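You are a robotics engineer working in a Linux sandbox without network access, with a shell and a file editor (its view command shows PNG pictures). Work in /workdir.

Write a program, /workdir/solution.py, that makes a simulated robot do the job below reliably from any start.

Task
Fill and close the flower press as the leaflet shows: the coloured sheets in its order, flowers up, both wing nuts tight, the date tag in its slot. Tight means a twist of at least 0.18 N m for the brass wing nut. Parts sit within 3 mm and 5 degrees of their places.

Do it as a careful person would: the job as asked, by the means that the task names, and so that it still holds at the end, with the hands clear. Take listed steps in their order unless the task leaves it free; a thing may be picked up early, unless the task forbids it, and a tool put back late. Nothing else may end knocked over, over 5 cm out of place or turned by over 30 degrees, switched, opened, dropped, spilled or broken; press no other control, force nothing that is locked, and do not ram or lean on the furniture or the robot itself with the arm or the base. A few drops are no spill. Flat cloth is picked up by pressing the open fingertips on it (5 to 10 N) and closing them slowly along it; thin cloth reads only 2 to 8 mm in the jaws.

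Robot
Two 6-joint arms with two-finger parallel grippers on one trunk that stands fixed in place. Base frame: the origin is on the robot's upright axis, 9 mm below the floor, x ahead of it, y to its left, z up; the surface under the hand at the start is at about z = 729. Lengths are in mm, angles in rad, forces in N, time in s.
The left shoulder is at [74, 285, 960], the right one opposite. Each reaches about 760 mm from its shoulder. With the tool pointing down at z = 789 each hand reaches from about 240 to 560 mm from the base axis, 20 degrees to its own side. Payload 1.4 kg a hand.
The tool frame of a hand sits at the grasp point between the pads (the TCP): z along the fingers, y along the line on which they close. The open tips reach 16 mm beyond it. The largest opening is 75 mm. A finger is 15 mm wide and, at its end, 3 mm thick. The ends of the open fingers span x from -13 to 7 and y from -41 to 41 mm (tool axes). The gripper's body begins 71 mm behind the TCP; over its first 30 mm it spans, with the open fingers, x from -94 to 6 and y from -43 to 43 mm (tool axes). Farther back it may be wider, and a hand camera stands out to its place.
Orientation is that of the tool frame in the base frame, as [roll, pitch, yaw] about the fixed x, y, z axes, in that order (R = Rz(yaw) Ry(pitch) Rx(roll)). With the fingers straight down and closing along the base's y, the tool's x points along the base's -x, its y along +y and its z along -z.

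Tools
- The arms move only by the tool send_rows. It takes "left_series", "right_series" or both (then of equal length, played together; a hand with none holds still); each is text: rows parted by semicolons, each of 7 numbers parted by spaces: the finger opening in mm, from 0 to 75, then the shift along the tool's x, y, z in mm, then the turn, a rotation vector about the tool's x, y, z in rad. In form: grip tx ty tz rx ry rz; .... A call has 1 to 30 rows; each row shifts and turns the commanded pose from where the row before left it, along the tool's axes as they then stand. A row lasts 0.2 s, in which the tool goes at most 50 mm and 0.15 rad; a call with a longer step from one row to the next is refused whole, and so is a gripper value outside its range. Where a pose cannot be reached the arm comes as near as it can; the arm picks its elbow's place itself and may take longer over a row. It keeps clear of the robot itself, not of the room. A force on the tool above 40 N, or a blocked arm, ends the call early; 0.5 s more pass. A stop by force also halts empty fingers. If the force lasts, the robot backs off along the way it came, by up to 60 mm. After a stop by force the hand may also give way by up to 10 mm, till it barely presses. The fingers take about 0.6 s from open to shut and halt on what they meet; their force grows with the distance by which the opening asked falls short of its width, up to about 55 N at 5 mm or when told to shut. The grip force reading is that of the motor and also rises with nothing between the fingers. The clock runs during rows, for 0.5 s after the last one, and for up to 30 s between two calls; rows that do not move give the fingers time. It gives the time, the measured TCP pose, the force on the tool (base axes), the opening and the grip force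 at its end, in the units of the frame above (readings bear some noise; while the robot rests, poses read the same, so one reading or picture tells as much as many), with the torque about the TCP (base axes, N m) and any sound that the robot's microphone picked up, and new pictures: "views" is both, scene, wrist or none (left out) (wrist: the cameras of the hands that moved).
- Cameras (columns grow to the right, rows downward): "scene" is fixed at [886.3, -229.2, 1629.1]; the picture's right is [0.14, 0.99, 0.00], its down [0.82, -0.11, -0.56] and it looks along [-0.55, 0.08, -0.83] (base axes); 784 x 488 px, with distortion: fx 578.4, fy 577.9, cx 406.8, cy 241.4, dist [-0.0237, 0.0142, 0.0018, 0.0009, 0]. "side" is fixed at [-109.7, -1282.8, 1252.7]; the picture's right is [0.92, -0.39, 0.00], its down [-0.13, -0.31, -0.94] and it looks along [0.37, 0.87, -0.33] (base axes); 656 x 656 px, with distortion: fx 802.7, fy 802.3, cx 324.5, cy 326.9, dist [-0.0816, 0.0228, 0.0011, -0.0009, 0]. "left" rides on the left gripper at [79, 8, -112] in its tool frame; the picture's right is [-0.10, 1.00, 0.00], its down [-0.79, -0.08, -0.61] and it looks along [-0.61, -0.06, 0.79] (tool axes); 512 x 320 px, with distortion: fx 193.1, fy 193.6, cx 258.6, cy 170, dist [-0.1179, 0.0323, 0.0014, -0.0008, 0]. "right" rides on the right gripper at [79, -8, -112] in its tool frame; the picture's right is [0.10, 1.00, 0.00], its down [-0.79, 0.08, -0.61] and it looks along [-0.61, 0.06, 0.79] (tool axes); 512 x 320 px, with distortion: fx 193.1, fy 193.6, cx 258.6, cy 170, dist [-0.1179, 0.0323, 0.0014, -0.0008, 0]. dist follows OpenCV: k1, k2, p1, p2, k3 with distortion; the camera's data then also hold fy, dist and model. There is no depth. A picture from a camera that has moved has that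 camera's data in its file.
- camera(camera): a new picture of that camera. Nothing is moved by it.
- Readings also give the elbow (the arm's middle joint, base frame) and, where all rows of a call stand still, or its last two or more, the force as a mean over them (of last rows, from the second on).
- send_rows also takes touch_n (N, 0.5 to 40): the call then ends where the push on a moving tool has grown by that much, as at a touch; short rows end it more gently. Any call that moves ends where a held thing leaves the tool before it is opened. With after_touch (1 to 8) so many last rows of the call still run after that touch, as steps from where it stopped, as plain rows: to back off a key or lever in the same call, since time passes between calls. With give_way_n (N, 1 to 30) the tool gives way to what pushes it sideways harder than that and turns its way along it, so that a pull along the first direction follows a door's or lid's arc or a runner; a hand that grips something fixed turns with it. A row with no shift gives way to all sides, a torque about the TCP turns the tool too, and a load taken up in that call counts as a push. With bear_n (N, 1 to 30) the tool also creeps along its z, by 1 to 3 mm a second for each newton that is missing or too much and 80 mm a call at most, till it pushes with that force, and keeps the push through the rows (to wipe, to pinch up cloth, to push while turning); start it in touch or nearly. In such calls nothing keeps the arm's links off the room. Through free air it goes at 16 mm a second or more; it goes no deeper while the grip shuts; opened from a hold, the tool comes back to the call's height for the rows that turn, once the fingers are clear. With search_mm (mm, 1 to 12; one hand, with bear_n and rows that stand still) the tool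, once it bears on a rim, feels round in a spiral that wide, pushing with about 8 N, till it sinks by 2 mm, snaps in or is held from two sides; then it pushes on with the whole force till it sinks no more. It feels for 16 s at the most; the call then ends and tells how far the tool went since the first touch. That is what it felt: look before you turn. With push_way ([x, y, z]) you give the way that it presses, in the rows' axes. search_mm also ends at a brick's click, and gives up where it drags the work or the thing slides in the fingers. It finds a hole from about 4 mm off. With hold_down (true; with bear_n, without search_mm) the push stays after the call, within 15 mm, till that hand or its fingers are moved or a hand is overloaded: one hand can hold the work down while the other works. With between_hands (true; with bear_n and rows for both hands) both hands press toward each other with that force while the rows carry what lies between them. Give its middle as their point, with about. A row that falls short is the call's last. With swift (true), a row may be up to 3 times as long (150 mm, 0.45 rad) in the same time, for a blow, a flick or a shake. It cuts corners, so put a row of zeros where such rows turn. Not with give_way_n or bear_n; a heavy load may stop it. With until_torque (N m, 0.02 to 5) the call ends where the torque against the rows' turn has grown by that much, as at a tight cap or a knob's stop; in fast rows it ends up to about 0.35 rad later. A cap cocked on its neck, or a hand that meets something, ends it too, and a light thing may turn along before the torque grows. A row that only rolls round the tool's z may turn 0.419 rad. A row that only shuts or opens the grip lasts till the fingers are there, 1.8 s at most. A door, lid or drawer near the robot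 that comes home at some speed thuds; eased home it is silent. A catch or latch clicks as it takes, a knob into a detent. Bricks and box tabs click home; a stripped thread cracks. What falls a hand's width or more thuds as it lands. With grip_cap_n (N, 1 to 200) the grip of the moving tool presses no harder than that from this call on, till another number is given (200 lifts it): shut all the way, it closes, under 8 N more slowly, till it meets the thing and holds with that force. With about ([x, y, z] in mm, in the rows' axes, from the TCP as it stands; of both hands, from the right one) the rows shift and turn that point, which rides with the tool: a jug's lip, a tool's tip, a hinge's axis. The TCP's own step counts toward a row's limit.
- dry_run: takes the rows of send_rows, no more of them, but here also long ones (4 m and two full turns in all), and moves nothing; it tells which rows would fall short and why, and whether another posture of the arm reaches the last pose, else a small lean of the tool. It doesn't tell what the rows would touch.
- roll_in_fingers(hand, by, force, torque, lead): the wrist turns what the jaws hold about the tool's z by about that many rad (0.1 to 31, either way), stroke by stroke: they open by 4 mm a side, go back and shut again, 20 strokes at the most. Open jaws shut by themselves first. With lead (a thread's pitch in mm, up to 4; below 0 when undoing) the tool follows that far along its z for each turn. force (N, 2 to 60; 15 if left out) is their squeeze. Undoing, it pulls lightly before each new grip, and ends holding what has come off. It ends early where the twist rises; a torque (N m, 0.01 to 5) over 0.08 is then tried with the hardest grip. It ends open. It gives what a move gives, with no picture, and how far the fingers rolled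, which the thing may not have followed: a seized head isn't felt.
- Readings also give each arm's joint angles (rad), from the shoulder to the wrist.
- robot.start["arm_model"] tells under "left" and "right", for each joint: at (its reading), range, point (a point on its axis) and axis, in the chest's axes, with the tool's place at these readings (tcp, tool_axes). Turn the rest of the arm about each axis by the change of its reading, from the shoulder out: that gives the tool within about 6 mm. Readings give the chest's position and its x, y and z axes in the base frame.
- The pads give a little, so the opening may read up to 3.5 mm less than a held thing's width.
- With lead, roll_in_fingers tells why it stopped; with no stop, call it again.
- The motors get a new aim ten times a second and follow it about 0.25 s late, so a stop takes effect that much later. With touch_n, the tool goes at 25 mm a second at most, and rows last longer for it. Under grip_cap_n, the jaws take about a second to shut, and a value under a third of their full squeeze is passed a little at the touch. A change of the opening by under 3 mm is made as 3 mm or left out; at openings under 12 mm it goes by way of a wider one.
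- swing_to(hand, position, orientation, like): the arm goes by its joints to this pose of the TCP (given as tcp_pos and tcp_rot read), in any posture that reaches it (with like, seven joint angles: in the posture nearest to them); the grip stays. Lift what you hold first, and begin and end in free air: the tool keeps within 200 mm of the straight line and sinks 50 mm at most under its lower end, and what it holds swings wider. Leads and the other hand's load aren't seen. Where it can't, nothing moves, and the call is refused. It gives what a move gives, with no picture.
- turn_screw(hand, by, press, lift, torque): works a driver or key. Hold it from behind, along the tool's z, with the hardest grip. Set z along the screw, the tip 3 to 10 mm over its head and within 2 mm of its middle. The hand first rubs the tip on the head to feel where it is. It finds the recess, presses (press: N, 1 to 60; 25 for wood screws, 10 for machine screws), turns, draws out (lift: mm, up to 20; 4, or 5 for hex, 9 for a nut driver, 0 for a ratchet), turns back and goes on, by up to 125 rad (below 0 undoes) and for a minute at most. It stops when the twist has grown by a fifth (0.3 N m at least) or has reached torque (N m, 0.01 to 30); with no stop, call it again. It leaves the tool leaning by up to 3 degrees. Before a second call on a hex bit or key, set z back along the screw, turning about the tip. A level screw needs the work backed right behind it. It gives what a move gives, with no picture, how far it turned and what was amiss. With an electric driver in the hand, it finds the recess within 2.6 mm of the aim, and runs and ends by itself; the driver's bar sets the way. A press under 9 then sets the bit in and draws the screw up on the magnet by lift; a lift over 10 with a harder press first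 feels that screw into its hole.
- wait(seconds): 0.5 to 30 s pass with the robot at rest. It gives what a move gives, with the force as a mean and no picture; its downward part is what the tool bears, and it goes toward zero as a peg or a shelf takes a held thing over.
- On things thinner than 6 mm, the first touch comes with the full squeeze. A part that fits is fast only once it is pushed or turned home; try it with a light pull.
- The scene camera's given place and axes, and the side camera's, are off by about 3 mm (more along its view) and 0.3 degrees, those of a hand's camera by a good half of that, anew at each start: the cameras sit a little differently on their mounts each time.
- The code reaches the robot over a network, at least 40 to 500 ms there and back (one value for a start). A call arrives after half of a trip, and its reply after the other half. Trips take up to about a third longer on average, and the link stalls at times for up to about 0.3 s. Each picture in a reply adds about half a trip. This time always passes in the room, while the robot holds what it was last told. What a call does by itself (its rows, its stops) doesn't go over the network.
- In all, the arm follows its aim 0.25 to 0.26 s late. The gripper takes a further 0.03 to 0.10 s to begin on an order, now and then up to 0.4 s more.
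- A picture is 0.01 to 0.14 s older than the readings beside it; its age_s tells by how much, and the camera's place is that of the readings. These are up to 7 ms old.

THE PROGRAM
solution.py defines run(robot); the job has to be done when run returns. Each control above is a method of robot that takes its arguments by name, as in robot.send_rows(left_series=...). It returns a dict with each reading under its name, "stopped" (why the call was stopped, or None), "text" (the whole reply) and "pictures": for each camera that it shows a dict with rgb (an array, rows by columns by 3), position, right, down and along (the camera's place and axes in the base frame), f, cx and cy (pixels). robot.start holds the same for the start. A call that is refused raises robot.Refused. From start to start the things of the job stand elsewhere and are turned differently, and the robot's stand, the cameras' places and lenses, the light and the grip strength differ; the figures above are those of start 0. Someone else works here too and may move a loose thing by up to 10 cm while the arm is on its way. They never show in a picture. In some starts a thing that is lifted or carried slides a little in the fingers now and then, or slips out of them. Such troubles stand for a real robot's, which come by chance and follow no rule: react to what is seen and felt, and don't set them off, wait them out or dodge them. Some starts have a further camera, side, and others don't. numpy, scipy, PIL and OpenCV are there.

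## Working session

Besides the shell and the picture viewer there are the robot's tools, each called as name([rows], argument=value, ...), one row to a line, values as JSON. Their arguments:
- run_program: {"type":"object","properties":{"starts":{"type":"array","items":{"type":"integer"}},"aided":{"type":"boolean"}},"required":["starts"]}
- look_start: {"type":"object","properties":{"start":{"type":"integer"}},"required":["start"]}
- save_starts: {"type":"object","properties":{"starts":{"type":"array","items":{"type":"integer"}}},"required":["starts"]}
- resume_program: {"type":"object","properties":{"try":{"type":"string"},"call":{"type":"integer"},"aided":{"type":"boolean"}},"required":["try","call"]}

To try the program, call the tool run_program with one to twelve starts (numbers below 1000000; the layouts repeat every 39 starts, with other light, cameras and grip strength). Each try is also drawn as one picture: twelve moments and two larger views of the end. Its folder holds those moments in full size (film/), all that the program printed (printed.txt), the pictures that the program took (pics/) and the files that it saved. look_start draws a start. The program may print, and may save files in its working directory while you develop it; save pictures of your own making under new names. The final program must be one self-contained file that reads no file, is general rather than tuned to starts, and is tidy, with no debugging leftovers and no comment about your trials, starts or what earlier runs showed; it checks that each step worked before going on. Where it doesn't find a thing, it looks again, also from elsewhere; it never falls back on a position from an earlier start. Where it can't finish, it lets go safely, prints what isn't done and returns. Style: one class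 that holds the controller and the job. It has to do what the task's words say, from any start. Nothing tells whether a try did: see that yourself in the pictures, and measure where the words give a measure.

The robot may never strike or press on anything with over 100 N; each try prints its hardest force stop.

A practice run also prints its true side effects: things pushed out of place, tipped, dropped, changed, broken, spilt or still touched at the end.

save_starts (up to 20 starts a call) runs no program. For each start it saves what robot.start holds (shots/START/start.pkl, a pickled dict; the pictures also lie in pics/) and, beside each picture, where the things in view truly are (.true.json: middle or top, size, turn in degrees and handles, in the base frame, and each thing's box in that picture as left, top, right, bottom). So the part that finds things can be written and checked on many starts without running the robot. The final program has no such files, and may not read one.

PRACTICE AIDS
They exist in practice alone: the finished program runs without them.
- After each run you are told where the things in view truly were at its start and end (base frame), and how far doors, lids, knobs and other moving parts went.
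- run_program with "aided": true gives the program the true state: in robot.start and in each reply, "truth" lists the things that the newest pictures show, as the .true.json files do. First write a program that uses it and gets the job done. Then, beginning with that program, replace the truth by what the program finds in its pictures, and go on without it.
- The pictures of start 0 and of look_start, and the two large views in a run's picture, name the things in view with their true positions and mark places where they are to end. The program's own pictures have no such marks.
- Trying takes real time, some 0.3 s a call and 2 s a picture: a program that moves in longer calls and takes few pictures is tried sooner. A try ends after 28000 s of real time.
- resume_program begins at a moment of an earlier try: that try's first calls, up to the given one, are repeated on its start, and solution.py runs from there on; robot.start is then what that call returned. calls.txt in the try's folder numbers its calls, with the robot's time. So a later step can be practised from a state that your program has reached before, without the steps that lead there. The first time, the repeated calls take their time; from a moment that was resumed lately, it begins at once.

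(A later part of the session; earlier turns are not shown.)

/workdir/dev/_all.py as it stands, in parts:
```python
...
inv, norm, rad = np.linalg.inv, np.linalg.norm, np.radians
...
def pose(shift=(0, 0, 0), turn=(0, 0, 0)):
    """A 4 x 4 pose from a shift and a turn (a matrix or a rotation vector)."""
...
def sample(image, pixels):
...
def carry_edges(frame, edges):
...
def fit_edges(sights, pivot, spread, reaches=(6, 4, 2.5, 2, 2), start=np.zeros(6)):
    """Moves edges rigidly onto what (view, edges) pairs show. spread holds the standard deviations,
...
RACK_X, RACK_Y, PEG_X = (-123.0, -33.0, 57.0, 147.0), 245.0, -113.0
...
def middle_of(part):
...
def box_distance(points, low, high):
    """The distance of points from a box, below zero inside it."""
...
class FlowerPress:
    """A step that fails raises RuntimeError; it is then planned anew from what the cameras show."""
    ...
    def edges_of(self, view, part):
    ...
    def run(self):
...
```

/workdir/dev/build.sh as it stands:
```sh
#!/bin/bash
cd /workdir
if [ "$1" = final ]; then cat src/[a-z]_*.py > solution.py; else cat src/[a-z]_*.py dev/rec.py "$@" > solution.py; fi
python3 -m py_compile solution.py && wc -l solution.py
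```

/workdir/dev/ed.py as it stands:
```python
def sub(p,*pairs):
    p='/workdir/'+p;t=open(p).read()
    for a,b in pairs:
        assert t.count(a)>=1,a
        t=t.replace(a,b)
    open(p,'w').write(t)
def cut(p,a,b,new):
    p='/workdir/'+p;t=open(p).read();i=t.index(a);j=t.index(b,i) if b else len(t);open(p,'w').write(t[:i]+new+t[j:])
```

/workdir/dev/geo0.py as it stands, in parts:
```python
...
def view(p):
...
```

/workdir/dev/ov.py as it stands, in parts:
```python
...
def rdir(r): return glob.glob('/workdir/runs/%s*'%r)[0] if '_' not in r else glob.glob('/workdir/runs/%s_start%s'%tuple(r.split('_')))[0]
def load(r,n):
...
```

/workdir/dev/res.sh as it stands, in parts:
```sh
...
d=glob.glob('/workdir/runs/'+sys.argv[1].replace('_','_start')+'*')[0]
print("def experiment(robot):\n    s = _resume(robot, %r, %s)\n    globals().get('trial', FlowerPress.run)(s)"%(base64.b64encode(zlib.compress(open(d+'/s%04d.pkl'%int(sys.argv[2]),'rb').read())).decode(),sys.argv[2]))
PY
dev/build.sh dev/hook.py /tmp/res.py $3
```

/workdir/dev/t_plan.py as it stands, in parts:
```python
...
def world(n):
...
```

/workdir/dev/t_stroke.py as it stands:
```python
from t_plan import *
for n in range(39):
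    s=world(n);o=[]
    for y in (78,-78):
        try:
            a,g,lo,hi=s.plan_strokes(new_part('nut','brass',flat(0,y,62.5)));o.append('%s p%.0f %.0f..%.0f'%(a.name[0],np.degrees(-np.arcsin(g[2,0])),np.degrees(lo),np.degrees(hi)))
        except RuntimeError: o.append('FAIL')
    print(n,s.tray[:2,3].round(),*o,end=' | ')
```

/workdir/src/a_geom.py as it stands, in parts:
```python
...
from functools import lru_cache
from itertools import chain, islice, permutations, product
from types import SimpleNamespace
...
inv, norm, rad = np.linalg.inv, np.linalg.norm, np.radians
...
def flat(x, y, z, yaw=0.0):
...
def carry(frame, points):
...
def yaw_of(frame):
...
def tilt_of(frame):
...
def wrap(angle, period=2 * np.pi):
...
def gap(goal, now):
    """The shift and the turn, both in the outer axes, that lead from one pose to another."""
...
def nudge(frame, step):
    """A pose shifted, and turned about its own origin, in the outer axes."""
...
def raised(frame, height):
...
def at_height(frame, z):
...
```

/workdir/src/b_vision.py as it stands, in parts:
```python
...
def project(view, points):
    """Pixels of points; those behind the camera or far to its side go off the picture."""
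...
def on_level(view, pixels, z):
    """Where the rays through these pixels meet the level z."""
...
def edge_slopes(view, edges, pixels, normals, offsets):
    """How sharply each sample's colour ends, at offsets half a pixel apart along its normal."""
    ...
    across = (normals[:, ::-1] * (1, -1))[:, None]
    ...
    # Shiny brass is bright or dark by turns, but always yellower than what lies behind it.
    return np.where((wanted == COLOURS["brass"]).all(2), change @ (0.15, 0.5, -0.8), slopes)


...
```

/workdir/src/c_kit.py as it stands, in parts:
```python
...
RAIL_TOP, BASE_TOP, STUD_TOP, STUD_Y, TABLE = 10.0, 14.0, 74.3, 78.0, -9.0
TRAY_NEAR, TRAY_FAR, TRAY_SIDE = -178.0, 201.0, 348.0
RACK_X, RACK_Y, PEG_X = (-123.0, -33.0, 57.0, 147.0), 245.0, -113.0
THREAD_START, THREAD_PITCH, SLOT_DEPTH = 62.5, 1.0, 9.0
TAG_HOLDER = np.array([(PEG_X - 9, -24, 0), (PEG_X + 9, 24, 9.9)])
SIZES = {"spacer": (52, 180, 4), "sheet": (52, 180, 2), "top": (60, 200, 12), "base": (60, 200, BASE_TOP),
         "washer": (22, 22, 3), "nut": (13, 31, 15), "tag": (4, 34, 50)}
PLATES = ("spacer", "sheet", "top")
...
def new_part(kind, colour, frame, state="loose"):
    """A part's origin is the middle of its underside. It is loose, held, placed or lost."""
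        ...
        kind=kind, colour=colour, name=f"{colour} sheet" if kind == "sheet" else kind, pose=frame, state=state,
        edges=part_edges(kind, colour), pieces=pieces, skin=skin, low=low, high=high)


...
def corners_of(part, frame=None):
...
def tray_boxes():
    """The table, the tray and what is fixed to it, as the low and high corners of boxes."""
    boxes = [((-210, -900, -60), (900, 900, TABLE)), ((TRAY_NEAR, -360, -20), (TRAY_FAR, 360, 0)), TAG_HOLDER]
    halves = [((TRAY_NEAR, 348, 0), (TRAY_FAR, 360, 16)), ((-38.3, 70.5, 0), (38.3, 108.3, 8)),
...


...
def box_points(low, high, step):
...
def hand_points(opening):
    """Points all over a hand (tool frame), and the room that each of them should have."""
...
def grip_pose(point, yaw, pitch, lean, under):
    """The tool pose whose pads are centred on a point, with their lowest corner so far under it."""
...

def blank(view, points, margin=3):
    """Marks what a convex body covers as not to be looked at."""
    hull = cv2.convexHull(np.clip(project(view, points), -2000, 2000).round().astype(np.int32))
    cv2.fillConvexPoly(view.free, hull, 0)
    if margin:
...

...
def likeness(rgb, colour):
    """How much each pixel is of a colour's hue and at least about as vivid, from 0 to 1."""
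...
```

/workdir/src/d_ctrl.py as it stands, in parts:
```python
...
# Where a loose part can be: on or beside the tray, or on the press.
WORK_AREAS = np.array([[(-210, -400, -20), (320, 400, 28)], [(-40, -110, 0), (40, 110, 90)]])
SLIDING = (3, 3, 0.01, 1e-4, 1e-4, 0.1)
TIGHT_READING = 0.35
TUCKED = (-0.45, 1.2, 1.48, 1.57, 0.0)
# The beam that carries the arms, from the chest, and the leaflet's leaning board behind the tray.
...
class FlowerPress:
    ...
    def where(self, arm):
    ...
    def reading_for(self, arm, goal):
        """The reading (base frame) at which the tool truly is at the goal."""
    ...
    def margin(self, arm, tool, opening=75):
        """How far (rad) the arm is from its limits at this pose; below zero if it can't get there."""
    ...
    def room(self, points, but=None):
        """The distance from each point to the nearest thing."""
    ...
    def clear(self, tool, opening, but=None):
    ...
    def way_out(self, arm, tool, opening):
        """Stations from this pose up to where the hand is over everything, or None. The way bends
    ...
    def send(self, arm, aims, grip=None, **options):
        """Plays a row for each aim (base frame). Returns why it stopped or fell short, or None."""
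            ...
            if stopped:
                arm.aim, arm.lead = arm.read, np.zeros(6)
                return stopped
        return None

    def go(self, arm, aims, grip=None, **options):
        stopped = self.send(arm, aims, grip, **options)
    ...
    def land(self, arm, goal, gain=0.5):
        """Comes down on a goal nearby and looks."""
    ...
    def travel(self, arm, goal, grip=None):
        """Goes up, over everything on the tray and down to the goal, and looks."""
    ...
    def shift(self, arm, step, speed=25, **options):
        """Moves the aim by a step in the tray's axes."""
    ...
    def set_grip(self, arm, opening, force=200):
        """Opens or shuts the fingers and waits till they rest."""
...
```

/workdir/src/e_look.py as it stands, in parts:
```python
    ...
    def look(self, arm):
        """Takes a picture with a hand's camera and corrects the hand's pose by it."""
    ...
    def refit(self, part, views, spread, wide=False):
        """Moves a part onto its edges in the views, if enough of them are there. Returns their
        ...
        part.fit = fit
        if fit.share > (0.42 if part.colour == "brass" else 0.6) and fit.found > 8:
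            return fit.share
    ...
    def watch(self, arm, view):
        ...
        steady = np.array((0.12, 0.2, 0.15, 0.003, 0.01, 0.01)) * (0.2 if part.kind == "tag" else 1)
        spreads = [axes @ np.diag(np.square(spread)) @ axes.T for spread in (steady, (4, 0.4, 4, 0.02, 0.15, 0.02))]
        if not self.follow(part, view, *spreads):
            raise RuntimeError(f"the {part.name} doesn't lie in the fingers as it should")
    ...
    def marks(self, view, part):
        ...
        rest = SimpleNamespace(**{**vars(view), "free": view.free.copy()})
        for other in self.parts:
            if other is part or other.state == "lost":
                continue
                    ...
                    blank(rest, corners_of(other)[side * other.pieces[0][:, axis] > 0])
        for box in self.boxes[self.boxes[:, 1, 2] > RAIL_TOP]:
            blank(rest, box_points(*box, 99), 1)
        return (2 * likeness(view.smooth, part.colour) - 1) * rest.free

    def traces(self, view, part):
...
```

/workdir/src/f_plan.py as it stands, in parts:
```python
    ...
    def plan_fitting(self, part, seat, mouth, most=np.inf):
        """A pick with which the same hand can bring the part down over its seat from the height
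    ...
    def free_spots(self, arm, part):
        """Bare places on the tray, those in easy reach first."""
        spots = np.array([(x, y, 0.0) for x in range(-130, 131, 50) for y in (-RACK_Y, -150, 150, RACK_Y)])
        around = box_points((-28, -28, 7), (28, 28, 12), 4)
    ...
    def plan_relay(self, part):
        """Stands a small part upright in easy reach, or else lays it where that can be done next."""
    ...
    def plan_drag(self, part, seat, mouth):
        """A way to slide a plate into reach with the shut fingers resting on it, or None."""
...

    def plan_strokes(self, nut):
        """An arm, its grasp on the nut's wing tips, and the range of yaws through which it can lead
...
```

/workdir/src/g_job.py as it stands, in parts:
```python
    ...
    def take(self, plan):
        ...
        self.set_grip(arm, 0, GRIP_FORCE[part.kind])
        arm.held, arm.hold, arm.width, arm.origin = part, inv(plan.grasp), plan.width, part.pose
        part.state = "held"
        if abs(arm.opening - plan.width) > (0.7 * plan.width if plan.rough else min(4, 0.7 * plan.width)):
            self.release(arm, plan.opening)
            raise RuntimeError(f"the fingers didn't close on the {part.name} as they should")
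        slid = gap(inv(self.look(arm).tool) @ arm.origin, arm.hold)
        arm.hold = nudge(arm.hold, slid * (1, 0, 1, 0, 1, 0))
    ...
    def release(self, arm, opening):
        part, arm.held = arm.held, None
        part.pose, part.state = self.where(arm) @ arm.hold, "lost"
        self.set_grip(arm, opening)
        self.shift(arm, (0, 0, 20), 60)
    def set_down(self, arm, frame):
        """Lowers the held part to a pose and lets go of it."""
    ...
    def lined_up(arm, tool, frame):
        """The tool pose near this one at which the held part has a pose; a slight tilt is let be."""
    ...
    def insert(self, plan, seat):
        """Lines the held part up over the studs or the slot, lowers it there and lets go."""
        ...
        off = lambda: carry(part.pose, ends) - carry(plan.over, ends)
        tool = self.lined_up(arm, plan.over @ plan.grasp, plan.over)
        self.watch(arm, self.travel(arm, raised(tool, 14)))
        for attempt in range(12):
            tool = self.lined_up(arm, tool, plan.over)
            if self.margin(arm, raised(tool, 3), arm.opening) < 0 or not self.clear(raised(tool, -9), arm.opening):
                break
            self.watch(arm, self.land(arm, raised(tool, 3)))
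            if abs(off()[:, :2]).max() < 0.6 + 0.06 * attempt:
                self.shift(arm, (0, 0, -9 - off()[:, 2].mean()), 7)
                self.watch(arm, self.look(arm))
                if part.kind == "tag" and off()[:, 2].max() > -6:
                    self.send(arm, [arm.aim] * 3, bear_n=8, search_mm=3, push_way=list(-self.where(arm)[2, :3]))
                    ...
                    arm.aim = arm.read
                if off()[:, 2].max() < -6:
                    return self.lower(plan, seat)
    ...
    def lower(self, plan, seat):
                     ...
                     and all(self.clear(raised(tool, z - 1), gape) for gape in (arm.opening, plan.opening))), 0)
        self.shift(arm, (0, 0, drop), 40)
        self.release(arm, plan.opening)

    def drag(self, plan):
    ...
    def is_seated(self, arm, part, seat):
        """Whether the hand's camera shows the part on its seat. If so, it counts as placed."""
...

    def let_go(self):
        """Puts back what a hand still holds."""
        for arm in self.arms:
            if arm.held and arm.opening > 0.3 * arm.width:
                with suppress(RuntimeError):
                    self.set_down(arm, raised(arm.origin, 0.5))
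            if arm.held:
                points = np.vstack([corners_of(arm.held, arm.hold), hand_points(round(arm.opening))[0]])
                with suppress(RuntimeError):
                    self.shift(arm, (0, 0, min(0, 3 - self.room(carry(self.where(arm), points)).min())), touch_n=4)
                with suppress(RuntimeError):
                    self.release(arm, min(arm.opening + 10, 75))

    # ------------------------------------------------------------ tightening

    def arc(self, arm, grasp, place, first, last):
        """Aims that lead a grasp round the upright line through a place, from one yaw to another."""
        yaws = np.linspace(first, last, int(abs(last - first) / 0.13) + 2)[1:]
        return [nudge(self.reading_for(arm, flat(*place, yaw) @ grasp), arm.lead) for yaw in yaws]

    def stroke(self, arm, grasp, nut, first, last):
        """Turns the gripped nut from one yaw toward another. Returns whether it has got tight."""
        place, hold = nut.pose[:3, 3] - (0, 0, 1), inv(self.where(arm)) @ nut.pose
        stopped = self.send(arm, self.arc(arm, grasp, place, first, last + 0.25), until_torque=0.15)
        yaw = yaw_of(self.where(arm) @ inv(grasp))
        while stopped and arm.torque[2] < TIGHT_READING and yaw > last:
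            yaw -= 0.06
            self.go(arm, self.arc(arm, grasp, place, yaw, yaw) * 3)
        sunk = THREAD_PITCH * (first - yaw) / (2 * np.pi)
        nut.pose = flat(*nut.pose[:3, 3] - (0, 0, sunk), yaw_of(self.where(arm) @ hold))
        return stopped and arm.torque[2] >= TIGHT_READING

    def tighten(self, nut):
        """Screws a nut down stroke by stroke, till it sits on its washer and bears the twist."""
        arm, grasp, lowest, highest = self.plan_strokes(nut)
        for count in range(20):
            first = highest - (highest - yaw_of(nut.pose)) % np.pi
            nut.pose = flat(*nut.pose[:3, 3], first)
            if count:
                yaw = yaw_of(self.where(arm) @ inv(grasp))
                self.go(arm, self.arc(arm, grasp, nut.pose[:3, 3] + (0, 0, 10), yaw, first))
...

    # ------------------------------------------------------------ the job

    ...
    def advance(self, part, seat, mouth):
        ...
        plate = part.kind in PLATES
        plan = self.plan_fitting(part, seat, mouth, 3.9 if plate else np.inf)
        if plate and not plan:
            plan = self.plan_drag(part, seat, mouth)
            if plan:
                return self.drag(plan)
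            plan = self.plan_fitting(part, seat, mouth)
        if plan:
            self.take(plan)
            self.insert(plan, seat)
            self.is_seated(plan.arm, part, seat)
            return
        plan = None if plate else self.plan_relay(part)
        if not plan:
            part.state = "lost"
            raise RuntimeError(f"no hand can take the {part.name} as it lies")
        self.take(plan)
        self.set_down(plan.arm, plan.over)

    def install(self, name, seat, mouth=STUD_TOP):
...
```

View /workdir/v/m.png

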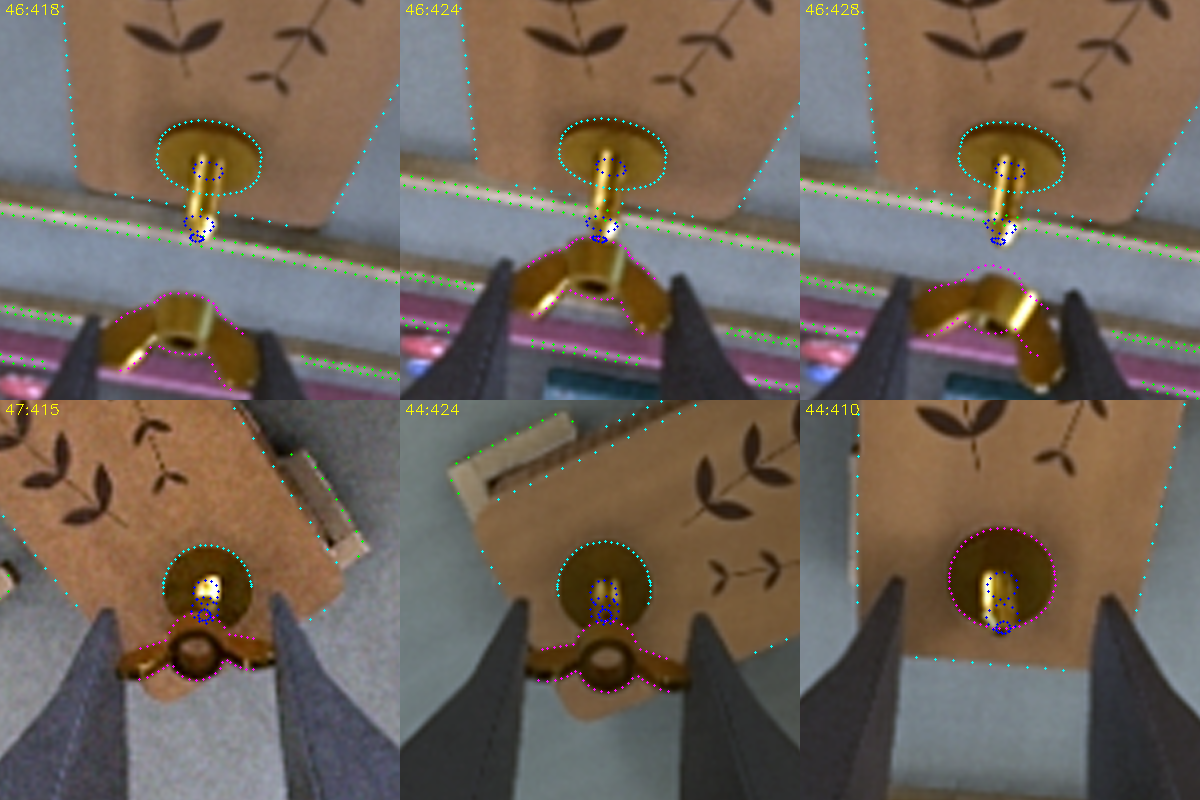

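```bash
cd /workdir/dev; sed -n '/find nut/,$p' ../runs/019_start45/dbg.txt | head -24 | cut -c1-120
```

```text
14 t38 find nut
14 t38   traces
14 t38   traces
14 t38   traces [-177.8 83.0 4.6] [-190.4 168.6 -5.6] [-123.6 159.5 18.2]
16 t43  look l [-171.7 74.7 47.7 -59.9 -0.3 -0.3] n148 0.95 inn [1.2 1.0 -2.0] o75.1 F [0.2 -0.1 1.2] tz0.01
18 t50  look l [-168.6 89.8 47.4 29.7 -0.1 -0.1] n121 0.94 inn [0.6 1.4 -0.1] o75.1 F [-2.6 1.0 1.9] tz0.07
18 t50   traces [-197.9 165.2 -5.6] [-176.7 80.2 4.6] [-126.2 163.9 18.2]
18 t50   traces [-199.5 168.8 -5.6] [-172.6 76.9 4.6] [-156.2 287.7 8.0]
18 t50    refit nut [-175.0 79.4 -0.1 -0.0 0.0 41.7] n74 0.70 step [0.4 0.1 0.0 -0.0 -0.0 -1.1]
18 t50 recognise True nut [-175.0 79.4 -0.1 -0.0 0.0 41.7] tilt 0
18 t50 find nut
18 t50   traces
18 t50   traces
18 t50   traces [-190.4 168.6 -5.6] [-123.6 159.5 18.2]
21 t59  look l [-131.8 129.0 40.0 -90.1 -0.1 0.3] n234 0.98 inn [-0.6 0.0 -0.0] o75.1 F [-1.7 1.1 1.3] tz0.05
24 t68  look l [-123.8 137.0 38.4 30.3 0.1 -0.1] n196 0.97 inn [0.6 0.1 -0.4] o75.1 F [-1.0 0.2 1.0] tz0.05
24 t68   traces [-199.1 165.6 -5.6] [134.3 -37.1 8.0] [134.3 -17.5 9.7] [132.9 62.0 9.7]
24 t68   traces [-36.7 -66.6 6.3] [-155.0 287.9 8.0] [-118.2 -40.2 11.4]
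24 t68 recognise False nut [0.0 0.0 0.0 0.0 0.0 0.0] tilt 0
27 t76  look l [-125.0 148.2 64.1 -90.0 0.2 -0.0] n275 0.99 inn [-0.3 -0.4 0.0] o75.1 F [-0.3 -0.1 2.4] tz0.06
29 t83  look l [-114.4 165.4 62.8 29.9 0.2 0.0] n276 0.98 inn [-0.1 0.2 -0.3] o75.1 F [-0.2 -0.5 1.5] tz0.05
29 t83   traces [-206.1 164.4 -5.6] [-114.7 28.4 9.7]
29 t83   traces [-37.0 -66.7 8.0] [56.2 -42.3 6.3] [27.2 -29.9 18.2] [-113.5 26.8 11.4]
29 t83 recognise False nut [0.0 0.0 0.0 0.0 0.0 0.0] tilt 0
```

```bash
cd /workdir/dev; OMP_NUM_THREADS=1 python3 ov.py 019_45 16 18 21 24
```

```text
(no output)
```

View /workdir/v/m.png

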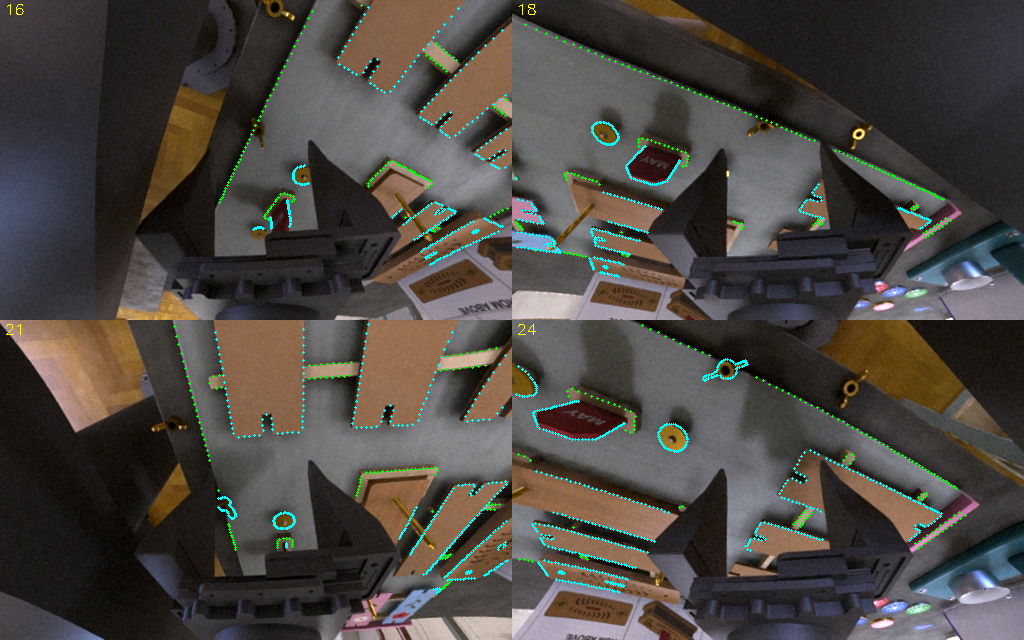

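```bash
cd /workdir/dev; cat > t16.py <<'EOF'
import ov,lib
from ov import *
D=[]
for r,lo,hi in(('016_39',309,363),('017_39',0,241),('019_44',363,440),('019_46',330,425),('019_47',327,460),('019_45',20,60)):
    N=[int(f[-8:-4]) for f in sorted(glob.glob(rdir(r)+'/v*.pkl'))];N=[n for n in N if lo<n<hi]
    for n in N[::max(1,len(N)//30)]:
        s,v=load(r,n)
        for p in s.parts:
            if p.colour=='brass' and p.state!='lost' and norm(p.pose[:3,3]-v.tool[:3,3])<(70 if r!='019_45' else 110):
                e=s.edges_of(v,p)
                if len(e)>20:D.append((p.kind+('W' if p.pose[2,3]>50 else 'G'),v,e,middle_of(p),r))
def mk(f):
    def es(view, edges, pixels, normals, offsets):
        offsets = np.r_[offsets[0] - 0.5, offsets, offsets[-1] + 0.5]
        line = pixels[:, None] + offsets[:, None] * normals[:, None]
        across = (normals[:, ::-1] * (1, -1))[:, None]
        c = sum(sample(view.smooth, line + k * across) for k in (-1.2, 0, 1.2)) / 3
        return f(c[:, :-2],c[:, 2:])
    return es
lg=lambda c:np.log(c+8)*45
V={'v0':lambda a,b:(a-b)@(.15,.5,-.8),'blue':lambda a,b:(a-b)@(0,0,-1),'b2':lambda a,b:(a-b)@(0,.25,-1),'b3':lambda a,b:(a-b)@(-.2,.55,-1),
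'max':lambda a,b:np.maximum((a-b)@(.15,.5,-.8),(a-b)@(0,0,-.6)),'log':lambda a,b:(lg(a)-lg(b))@(0,.6,-1),'log2':lambda a,b:(lg(a)-lg(b))@(0,.9,-1),'log3':lambda a,b:(lg(a)-lg(b))@(0,.3,-.8)}
for k,f in V.items():
    lib.edge_slopes=mk(f);R={}
    for kind,v,e,m,r in D:
        a=fit_edges([(v,e)],m,(.4,.4,.4,.01,.01,.05),(3,2,2));o=[]
        for d in((3,0,0),(-3,0,0),(0,3,0)):
            o.append(fit_edges([(v,carry_edges(pose(v.tool[:3,:3]@d),e))],m,(.15,.15,.15,.01,.01,.01),(5,3.5,2.5,2)).share)
        R.setdefault(kind,[]).append((a.share,np.mean(o),a.swell,(v.tool[:3,:3].T@a.step[:3])[0]))
    print(k.ljust(5),*['%s(%d) %.2f %.2f w%.2f s%.2f d%.2f±%.2f |'%(n,len(x),*np.percentile(np.array(x)[:,0],(5,50)),*np.mean(x,0)[1:],np.std(x,0)[3]) for n,x in sorted(R.items())])
EOF
OMP_NUM_THREADS=1 python3 t16.py
```

```text
v0    nutG(59) 0.46 0.93 w0.17 s-0.00 d-0.20±0.30 | nutW(55) 0.44 0.69 w0.15 s-0.02 d-0.06±0.19 | washerG(59) 0.84 1.00 w0.18 s-0.05 d-0.19±0.35 | washerW(92) 0.53 0.92 w0.15 s-0.01 d-0.06±0.28 |
blue  nutG(59) 0.54 0.74 w0.29 s-0.02 d-0.03±0.42 | nutW(55) 0.50 0.74 w0.23 s-0.03 d-0.01±0.17 | washerG(59) 0.51 1.00 w0.28 s-0.09 d-0.31±0.47 | washerW(92) 0.70 0.92 w0.17 s-0.02 d-0.08±0.29 |
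b2    nutG(59) 0.57 0.77 w0.25 s-0.02 d-0.06±0.41 | nutW(55) 0.51 0.77 w0.21 s-0.03 d-0.01±0.17 | washerG(59) 0.58 1.00 w0.25 s-0.09 d-0.31±0.42 | washerW(92) 0.76 0.94 w0.17 s-0.01 d-0.07±0.27 |
b3    nutG(59) 0.54 0.76 w0.23 s-0.02 d-0.07±0.40 | nutW(55) 0.51 0.74 w0.21 s-0.03 d-0.02±0.17 | washerG(59) 0.58 1.00 w0.24 s-0.08 d-0.29±0.41 | washerW(92) 0.74 0.92 w0.16 s-0.01 d-0.07±0.27 |
max   nutG(59) 0.63 0.91 w0.24 s0.00 d-0.17±0.39 | nutW(55) 0.55 0.78 w0.20 s-0.02 d-0.01±0.17 | washerG(59) 0.68 1.00 w0.20 s-0.06 d-0.27±0.31 | washerW(92) 0.71 0.97 w0.17 s-0.02 d-0.07±0.27 |
log   nutG(59) 0.46 0.75 w0.31 s-0.13 d-0.26±0.43 | nutW(55) 0.44 0.66 w0.28 s-0.11 d-0.18±0.36 | washerG(59) 0.48 0.58 w0.29 s-0.10 d0.02±0.43 | washerW(92) 0.56 0.90 w0.20 s-0.10 d-0.08±0.39 |
log2  nutG(59) 0.50 0.78 w0.28 s-0.14 d-0.29±0.42 | nutW(55) 0.41 0.67 w0.27 s-0.11 d-0.17±0.39 | washerG(59) 0.48 0.58 w0.28 s-0.10 d0.06±0.44 | washerW(92) 0.54 0.91 w0.20 s-0.11 d-0.08±0.43 |
log3  nutG(59) 0.46 0.71 w0.31 s-0.12 d-0.21±0.43 | nutW(55) 0.47 0.66 w0.27 s-0.11 d-0.16±0.34 | washerG(59) 0.48 0.60 w0.28 s-0.10 d0.01±0.44 | washerW(92) 0.51 0.87 w0.19 s-0.09 d-0.09±0.36 |
```

```bash
cd /workdir/dev; python3 - <<'EOF'
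t=open('t16.py').read();i=t.index("V={");j=t.index("for k,f in V")
t=t[:i]+'''y=(.15,.5,-.8);sh=lambda c:(c[...,2]+3)/(c.sum(-1)+9)
V={'mw':lambda a,b:np.maximum((a-b)@y,(a-b)@(0,0,-.8)*np.clip(b@(1,0,-1)/30-.2,0,1)),
'mr':lambda a,b:np.maximum((a-b)@y,(a-b)@(0,0,-.8)*np.clip((b[:,-1:]@(1,-1,0)-6)/8,0,1)),
'mix':lambda a,b:(lambda w:(a-b)@y*(1-w)+w*((a-b)@(0,.2,-1)))(np.clip((b[:,-1:]@(1,-1,0)-6)/8,0,1)),
'mid':lambda a,b:(a-b)@(.05,.5,-1),'mid2':lambda a,b:(a-b)@(.1,.6,-1),
'sh':lambda a,b:(sh(b)-sh(a))*(a+b).sum(-1)*.7}
'''+t[j:];open('t16.py','w').write(t)
EOF
OMP_NUM_THREADS=1 python3 t16.py
```

```text
mw    nutG(59) 0.47 0.89 w0.23 s-0.01 d-0.18±0.31 | nutW(55) 0.54 0.74 w0.22 s-0.06 d-0.04±0.18 | washerG(59) 0.78 1.00 w0.21 s-0.06 d-0.22±0.32 | washerW(92) 0.76 0.97 w0.17 s-0.03 d-0.11±0.27 |
mr    nutG(59) 0.46 0.93 w0.19 s-0.00 d-0.20±0.30 | nutW(55) 0.56 0.78 w0.21 s-0.02 d-0.03±0.19 | washerG(59) 0.87 1.00 w0.18 s-0.05 d-0.19±0.35 | washerW(92) 0.74 0.97 w0.18 s-0.02 d-0.07±0.28 |
mix   nutG(59) 0.46 0.92 w0.18 s-0.00 d-0.20±0.30 | nutW(55) 0.51 0.74 w0.21 s-0.02 d-0.03±0.19 | washerG(59) 0.80 1.00 w0.19 s-0.05 d-0.19±0.35 | washerW(92) 0.74 0.95 w0.17 s-0.01 d-0.07±0.28 |
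mid   nutG(59) 0.59 0.87 w0.21 s-0.01 d-0.13±0.39 | nutW(55) 0.53 0.77 w0.19 s-0.03 d-0.03±0.18 | washerG(59) 0.80 1.00 w0.23 s-0.07 d-0.27±0.37 | washerW(92) 0.80 0.95 w0.17 s-0.01 d-0.05±0.27 |
mid2  nutG(59) 0.65 0.90 w0.20 s-0.01 d-0.16±0.35 | nutW(55) 0.53 0.74 w0.17 s-0.03 d-0.04±0.19 | washerG(59) 0.87 1.00 w0.20 s-0.06 d-0.23±0.36 | washerW(92) 0.76 0.94 w0.17 s-0.01 d-0.05±0.28 |
sh    nutG(59) 0.44 0.87 w0.23 s-0.06 d-0.18±0.35 | nutW(55) 0.55 0.75 w0.22 s-0.09 d-0.10±0.19 | washerG(59) 0.68 0.98 w0.23 s-0.12 d-0.23±0.38 | washerW(92) 0.76 0.96 w0.17 s-0.06 d-0.08±0.27 |
```

```bash
cd /workdir/dev && cat > /tmp/e.py <<'EOF'
from ed import *
sub('src/b_vision.py',("(0.15, 0.5, -0.8)","(0.1, 0.6, -1)"))
sub('src/a_geom.py',("permutations, product","permutations, product, takewhile"))
sub('src/c_kit.py',('"sheet": (52, 180, 2)','"sheet": (52, 180, 1.8)'),("TRAY_NEAR, TRAY_FAR, TRAY_SIDE = -178.0, 201.0, 348.0","TABLE_NEAR, TRAY_NEAR, TRAY_FAR = -210.0, -178.0, 201.0"),
("((-210, -900, -60)","((TABLE_NEAR, -900, -60)"))
sub('src/d_ctrl.py',("[(-210, -400, -20)","[(-225, -400, -20)"),
("""                arm.aim, arm.lead = arm.read, np.zeros(6)
""","""                arm.aim, arm.lead = arm.read, np.zeros(6)
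                if arm.held and "left the tool" in stopped:
                    self.part_with(arm)
"""),
("    def go(self, arm, aims",'''    def part_with(self, arm):
        part, arm.held = arm.held, None
        part.pose, part.state = self.where(arm) @ arm.hold, "lost"

    def go(self, arm, aims'''))
sub('src/e_look.py',("(0.42 if part.colour","(0.36 if part.colour"),
("""        spreads = [axes @ np.diag(np.square(spread)) @ axes.T for spread in (steady, (4, 0.4, 4, 0.02, 0.15, 0.02))]
""","""        loose = (2.5, 0.6, 2.5, 0.15, 0.2, 0.05) if part.kind == "nut" else (4, 0.4, 4, 0.02, 0.15, 0.02)
        spreads = [axes @ np.diag(np.square(spread)) @ axes.T for spread in (steady, loose)]
"""))
cut('src/e_look.py',"        for other in self.parts:\n            if other is part or","        for box in self.boxes[",'''        for other in sorted(self.parts, key=lambda other: other.pose[2, 3]):
            if other is part or other.state == "lost":
                continue
            if other.colour == part.colour:
                blank(rest, corners_of(other), 1)
            elif len(other.edges) and part.kind not in PLATES:
                blank(rest, corners_of(other), 4)
                if other.colour == "wood":
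                    face = box_points(other.high * (-1, -1, 1) + (5, 5, 0), other.high - (5, 5, 0), 20)
                    cv2.fillConvexPoly(rest.free, hull_of(view, carry(other.pose, face)), 1)
''')
sub('src/e_look.py',("""        return (2 * likeness(view.smooth, part.colour) - 1) * rest.free
""","""        pixels = np.indices(view.free.shape)[::-1].reshape(2, -1).T
        over_table = on_level(view, pixels, TABLE)[:, 0].reshape(view.free.shape) > TABLE_NEAR + 2
        return (2 * likeness(view.smooth, part.colour) - 1) * rest.free * view.free * over_table
"""))
sub('src/c_kit.py',('''def blank(view, points, margin=3):
    """Marks what a convex body covers as not to be looked at."""
    hull = cv2.convexHull(np.clip(project(view, points), -2000, 2000).round().astype(np.int32))
''','''def hull_of(view, points):
    return cv2.convexHull(np.clip(project(view, points), -2000, 2000).round().astype(np.int32))


def blank(view, points, margin=3):
    """Marks what a convex body covers as not to be looked at."""
    hull = hull_of(view, points)
'''))
cut('src/f_plan.py',"    def plan_strokes(",None,'''    def plan_stroke(self, nut):
        """An arm, its grasp on the nut's wing tips, and the nut's yaw before and after a stroke. Pitched
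        by 12 degrees, the wrist stays over the stud; where that is too far out, the hand leans and
        makes shorter strokes."""
        found = []
        for arm, pitch, lean, twin in product(self.arms, (12, 24, 34, 44), (0, 6, -6, 12, -12, 18, -18), (-1, 0, 1)):
            grasp = grip_pose((0, 0, 10.7), 0, rad(pitch), rad(lean), 7.5 - abs(lean) / 6)
            yaws = wrap(yaw_of(nut.pose), np.pi) + twin * np.pi - rad(np.arange(0, 181, 10))
            reaches = lambda tool: min(self.margin(arm, raised(tool, z), WINGS_OPEN) for z in (0, 20)) > 0.04
            tools = list(takewhile(reaches, (flat(*nut.pose[:3, 3], yaw) @ grasp for yaw in yaws)))
            if len(tools) > 2:
                merit = np.log(len(tools) - 1) - (pitch - 12) / 60 - (lean / 16) ** 2 - abs(lean) / 40 - arm.parked / 2
                found.append((merit, tools, arm, grasp, yaws[0], yaws[len(tools) - 1]))
        for _, tools, arm, *stroke in sorted(found, key=lambda plan: -plan[0]):
            if all(self.clear(tool, WINGS_OPEN, nut) and self.way_out(arm, tool, WINGS_OPEN) for tool in tools):
                return arm, *stroke
        raise RuntimeError("no hand can turn the nut")
''')
sub('src/d_ctrl.py',("TIGHT_READING = 0.35\n","WINGS_OPEN = 44.0\nTIGHT_READING = 0.35  # N m; the wrist's own friction makes up to 0.1 of it.\n"))
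cut('src/g_job.py',"    def let_go(self","    # ------------------------------------------------------------ the job",'''    def let_go(self):
        """Puts back what a hand still holds, unless it is already on the press."""
        for arm in self.arms:
            if arm.held and arm.origin is not None and arm.opening > 0.3 * arm.width:
                tool, level = arm.origin
                sunk = level - corners_of(arm.held, tool @ arm.hold)[:, 2].min()
                with suppress(RuntimeError):
                    self.set_down(arm, raised(tool @ arm.hold, max(sunk, 0) + 0.5))
            if arm.held:
                points = np.vstack([corners_of(arm.held, arm.hold), hand_points(round(arm.opening))[0]])
                with suppress(RuntimeError):
                    self.shift(arm, (0, 0, min(0, 3 - self.room(carry(self.where(arm), points)).min())), touch_n=4)
            if arm.held:
                with suppress(RuntimeError):
                    self.release(arm, min(arm.opening + 10, 75))

    # ------------------------------------------------------------ tightening

    def stroke(self, nut):
        """Takes a nut by its wings and turns it by up to half a turn. Returns the arm if it has got tight."""
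        arm, grasp, first, last = self.plan_stroke(nut)
        nut.pose = flat(*nut.pose[:3, 3], first)
        self.travel(arm, raised(nut.pose @ grasp, 18), WINGS_OPEN)
        for _ in range(3):
            view = self.land(arm, nut.pose @ grasp)
            if norm(gap(nut.pose @ grasp, view.tool)[:3]) < 2:
                break
        if not self.refit(nut, [view], (0.1, 0.1, 0.5, 1e-3, 1e-3, 0.15)):
            raise RuntimeError("the nut isn't between the fingers")
        self.set_grip(arm, 0)
        place, hold, stopped = nut.pose[:3, 3] - (0, 0, 1), inv(self.where(arm)) @ nut.pose, None
        aim = lambda yaw: nudge(self.reading_for(arm, flat(*place, yaw) @ grasp), arm.lead)
        try:
            if abs(arm.opening - 29.5) < 3:
                yaws = np.linspace(first, last, int((first - last) / 0.13) + 2)
                stopped = self.send(arm, [aim(yaw) for yaw in yaws[1:]], until_torque=0.15)
            yaw = first - wrap(first - yaw_of(self.where(arm) @ inv(grasp)) - 1) - 1
            while stopped and arm.torque[2] < TIGHT_READING and yaw > last:
                yaw -= 0.06
                self.go(arm, [aim(yaw)] * 3)
            sunk = THREAD_PITCH * (first - yaw) / (2 * np.pi)
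            nut.pose = flat(*nut.pose[:3, 3] - (0, 0, sunk), yaw_of(self.where(arm) @ hold))
            return arm if stopped and arm.torque[2] >= TIGHT_READING else None
        finally:
            self.set_grip(arm, WINGS_OPEN)

    def tighten(self, nut):
        """Screws a nut down stroke by stroke, till it sits on its washer and bears the twist."""
        for _ in range(70):
            arm = self.stroke(nut)
            if arm:
                self.shift(arm, (0, 0, 20), 60)
                if self.is_seated(arm, nut, at_height(nut.pose, self.stack_top + SIZES["washer"][2])):
                    return
        raise RuntimeError("the nut doesn't get tight")

''')
sub('src/g_job.py',("""        part, arm.held = arm.held, None
        part.pose, part.state = self.where(arm) @ arm.hold, "lost"
""","        self.part_with(arm)\n"),
("""        arm.held, arm.hold, arm.width, arm.origin = part, inv(plan.grasp), plan.width, part.pose
        part.state = "held"
""","""        arm.held, arm.hold, arm.width, lay = part, inv(plan.grasp), plan.width, part.pose
        arm.origin, part.state = (lay @ plan.grasp, corners_of(part)[:, 2].min()), "held"
"""),("inv(self.look(arm).tool) @ arm.origin","inv(self.look(arm).tool) @ lay"),
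("""        self.shift(arm, (0, 0, drop), 40)
""","""        arm.origin = None
        self.shift(arm, (0, 0, drop), 40)
"""),
("""            if self.margin(arm, raised(tool, 3), arm.opening) < 0 or not self.clear(raised(tool, -9), arm.opening):
""","""            askew = norm(gap(tool, plan.over @ plan.grasp)[3:]) > (0.15 if part.kind == "nut" else 0.35)
            if askew or self.margin(arm, raised(tool, 3), arm.opening) < 0 or not self.clear(raised(tool, -depth), arm.opening):
"""),
("        tool = self.lined_up(arm, plan.over @ plan.grasp, plan.over)\n","        depth = 6.5 if part.kind == \"nut\" else 8.5  # A nut stays clear of the thread while it may be drawn back.\n        tool = self.lined_up(arm, plan.over @ plan.grasp, plan.over)\n"),
("-9 - off()","-depth - off()"),("max() > -6:","max() > 3 - depth:"),("max() < -6:","max() < 3 - depth:"),
("""        plan = self.plan_fitting(part, seat, mouth, 3.9 if plate else np.inf)
        if plate and not plan:
            plan = self.plan_drag(part, seat, mouth)
            if plan:
                return self.drag(plan)
            plan = self.plan_fitting(part, seat, mouth)
        if plan:
            self.take(plan)
            self.insert(plan, seat)
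            self.is_seated(plan.arm, part, seat)
            return
        plan = None if plate else self.plan_relay(part)
        if not plan:
            part.state = "lost"
            raise RuntimeError(f"no hand can take the {part.name} as it lies")
        self.take(plan)
        self.set_down(plan.arm, plan.over)
""","""        plan = self.plan_fitting(part, seat, mouth, 3.9 if plate else 2 if part.kind == "nut" else np.inf)
        if not plan and plate:
            detour = self.plan_drag(part, seat, mouth)
            if detour:
                return self.drag(detour)
        elif not plan and not (part.relaid and tilt_of(part.pose) < 0.1):
            detour = self.plan_relay(part)
            if detour:
                self.take(detour)
                part.relaid = True
                return self.set_down(detour.arm, detour.over)
        plan = plan or self.plan_fitting(part, seat, mouth)
        if not plan:
            part.state, part.relaid = "lost", False
            raise RuntimeError(f"no hand can take the {part.name} as it lies")
        self.take(plan)
        self.insert(plan, seat)
        self.is_seated(plan.arm, part, seat)
"""))
sub('src/c_kit.py',("skin=skin, low=low, high=high)","skin=skin, low=low, high=high, relaid=False)"))
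open('t_stroke.py','w').write('''from t_plan import *
for n in map(int,sys.argv[1:]):
    s=world(n);s.parts=[new_part('top','wood',flat(0,0,41.2),'placed')];t0=time.time()
    for y in (78,-78):
        nut=new_part('nut','brass',flat(0,y,56.2,.3));tot=0;o=[]
        for a in s.arms:a.parked=True
        try:
          while tot<5:
            a,g,f,l=s.plan_stroke(nut);tot+=f-l;nut.pose=flat(0,y,56.2,l);e=Rotation.from_matrix(g[:3,:3]).as_euler('ZXY',degrees=True)
            for b in s.arms:b.parked=b is not a
            o.append('%s%.0f/%.0f:%.0f'%(a.name[0],wrap(180-e[2],360),e[1],np.degrees(f-l)))
        except RuntimeError: o.append('FAIL')
        print(n,y,*o,'%.0fs'%(time.time()-t0))
''')
EOF
PYTHONPATH=. python3 /tmp/e.py; OMP_NUM_THREADS=1 python3 t_stroke.py 0 5 2 4 10 22 26
```

```text
0 78 l24/0:130 r12/0:140 r12/0:180 4s
0 -78 r12/0:120 r12/0:180 5s
5 78 r12/0:100 r12/0:180 r12/0:180 3s
5 -78 r12/0:110 r12/0:180 5s
2 78 l24/0:120 l12/-6:100 l24/6:110 2s
2 -78 r12/0:110 r12/0:180 3s
4 78 l12/0:150 l12/0:180 1s
4 -78 r12/6:100 r24/0:140 r12/-6:100 3s
10 78 l24/0:130 l24/-6:160 2s
10 -78 r12/0:110 r12/0:180 3s
22 78 l24/0:130 l24/-6:160 2s
22 -78 r12/0:110 r12/0:180 3s
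26 78 l12/0:160 l12/0:180 2s
26 -78 r12/6:100 r24/0:150 r12/-6:100 4s
```

```bash
cd /workdir/dev && cat > /tmp/e.py <<'EOF'
from ed import *
sub('src/f_plan.py',("for x in range(-130, 131, 50) for y in (-RACK_Y, -150, 150, RACK_Y)]","for x in range(-130, 131, 50) for y in np.outer((RACK_Y, 150, 115), (1, -1)).flat]"))
open('short.py','w').write('''
def experiment(robot):
    s = FlowerPress(robot); s.todo = ['nut', 'nut']
    _sv = FlowerPress.survey
    def sv(s):
        _sv(s); _room = s.room
        s.room = lambda p, but=None: np.minimum(_room(p, but), box_distance(p, np.array((-30, -100, 0)), np.array((30, 100, 53))))
    FlowerPress.survey = sv
    def tg(s, nut):
        if not hasattr(nut, 'done'): s.stroke(nut); nut.done = 1
    FlowerPress.tighten = tg
    s.run()
''')
EOF
PYTHONPATH=. python3 /tmp/e.py; ./build.sh dev/hook.py dev/short.py
```

```text
1647 solution.py
```

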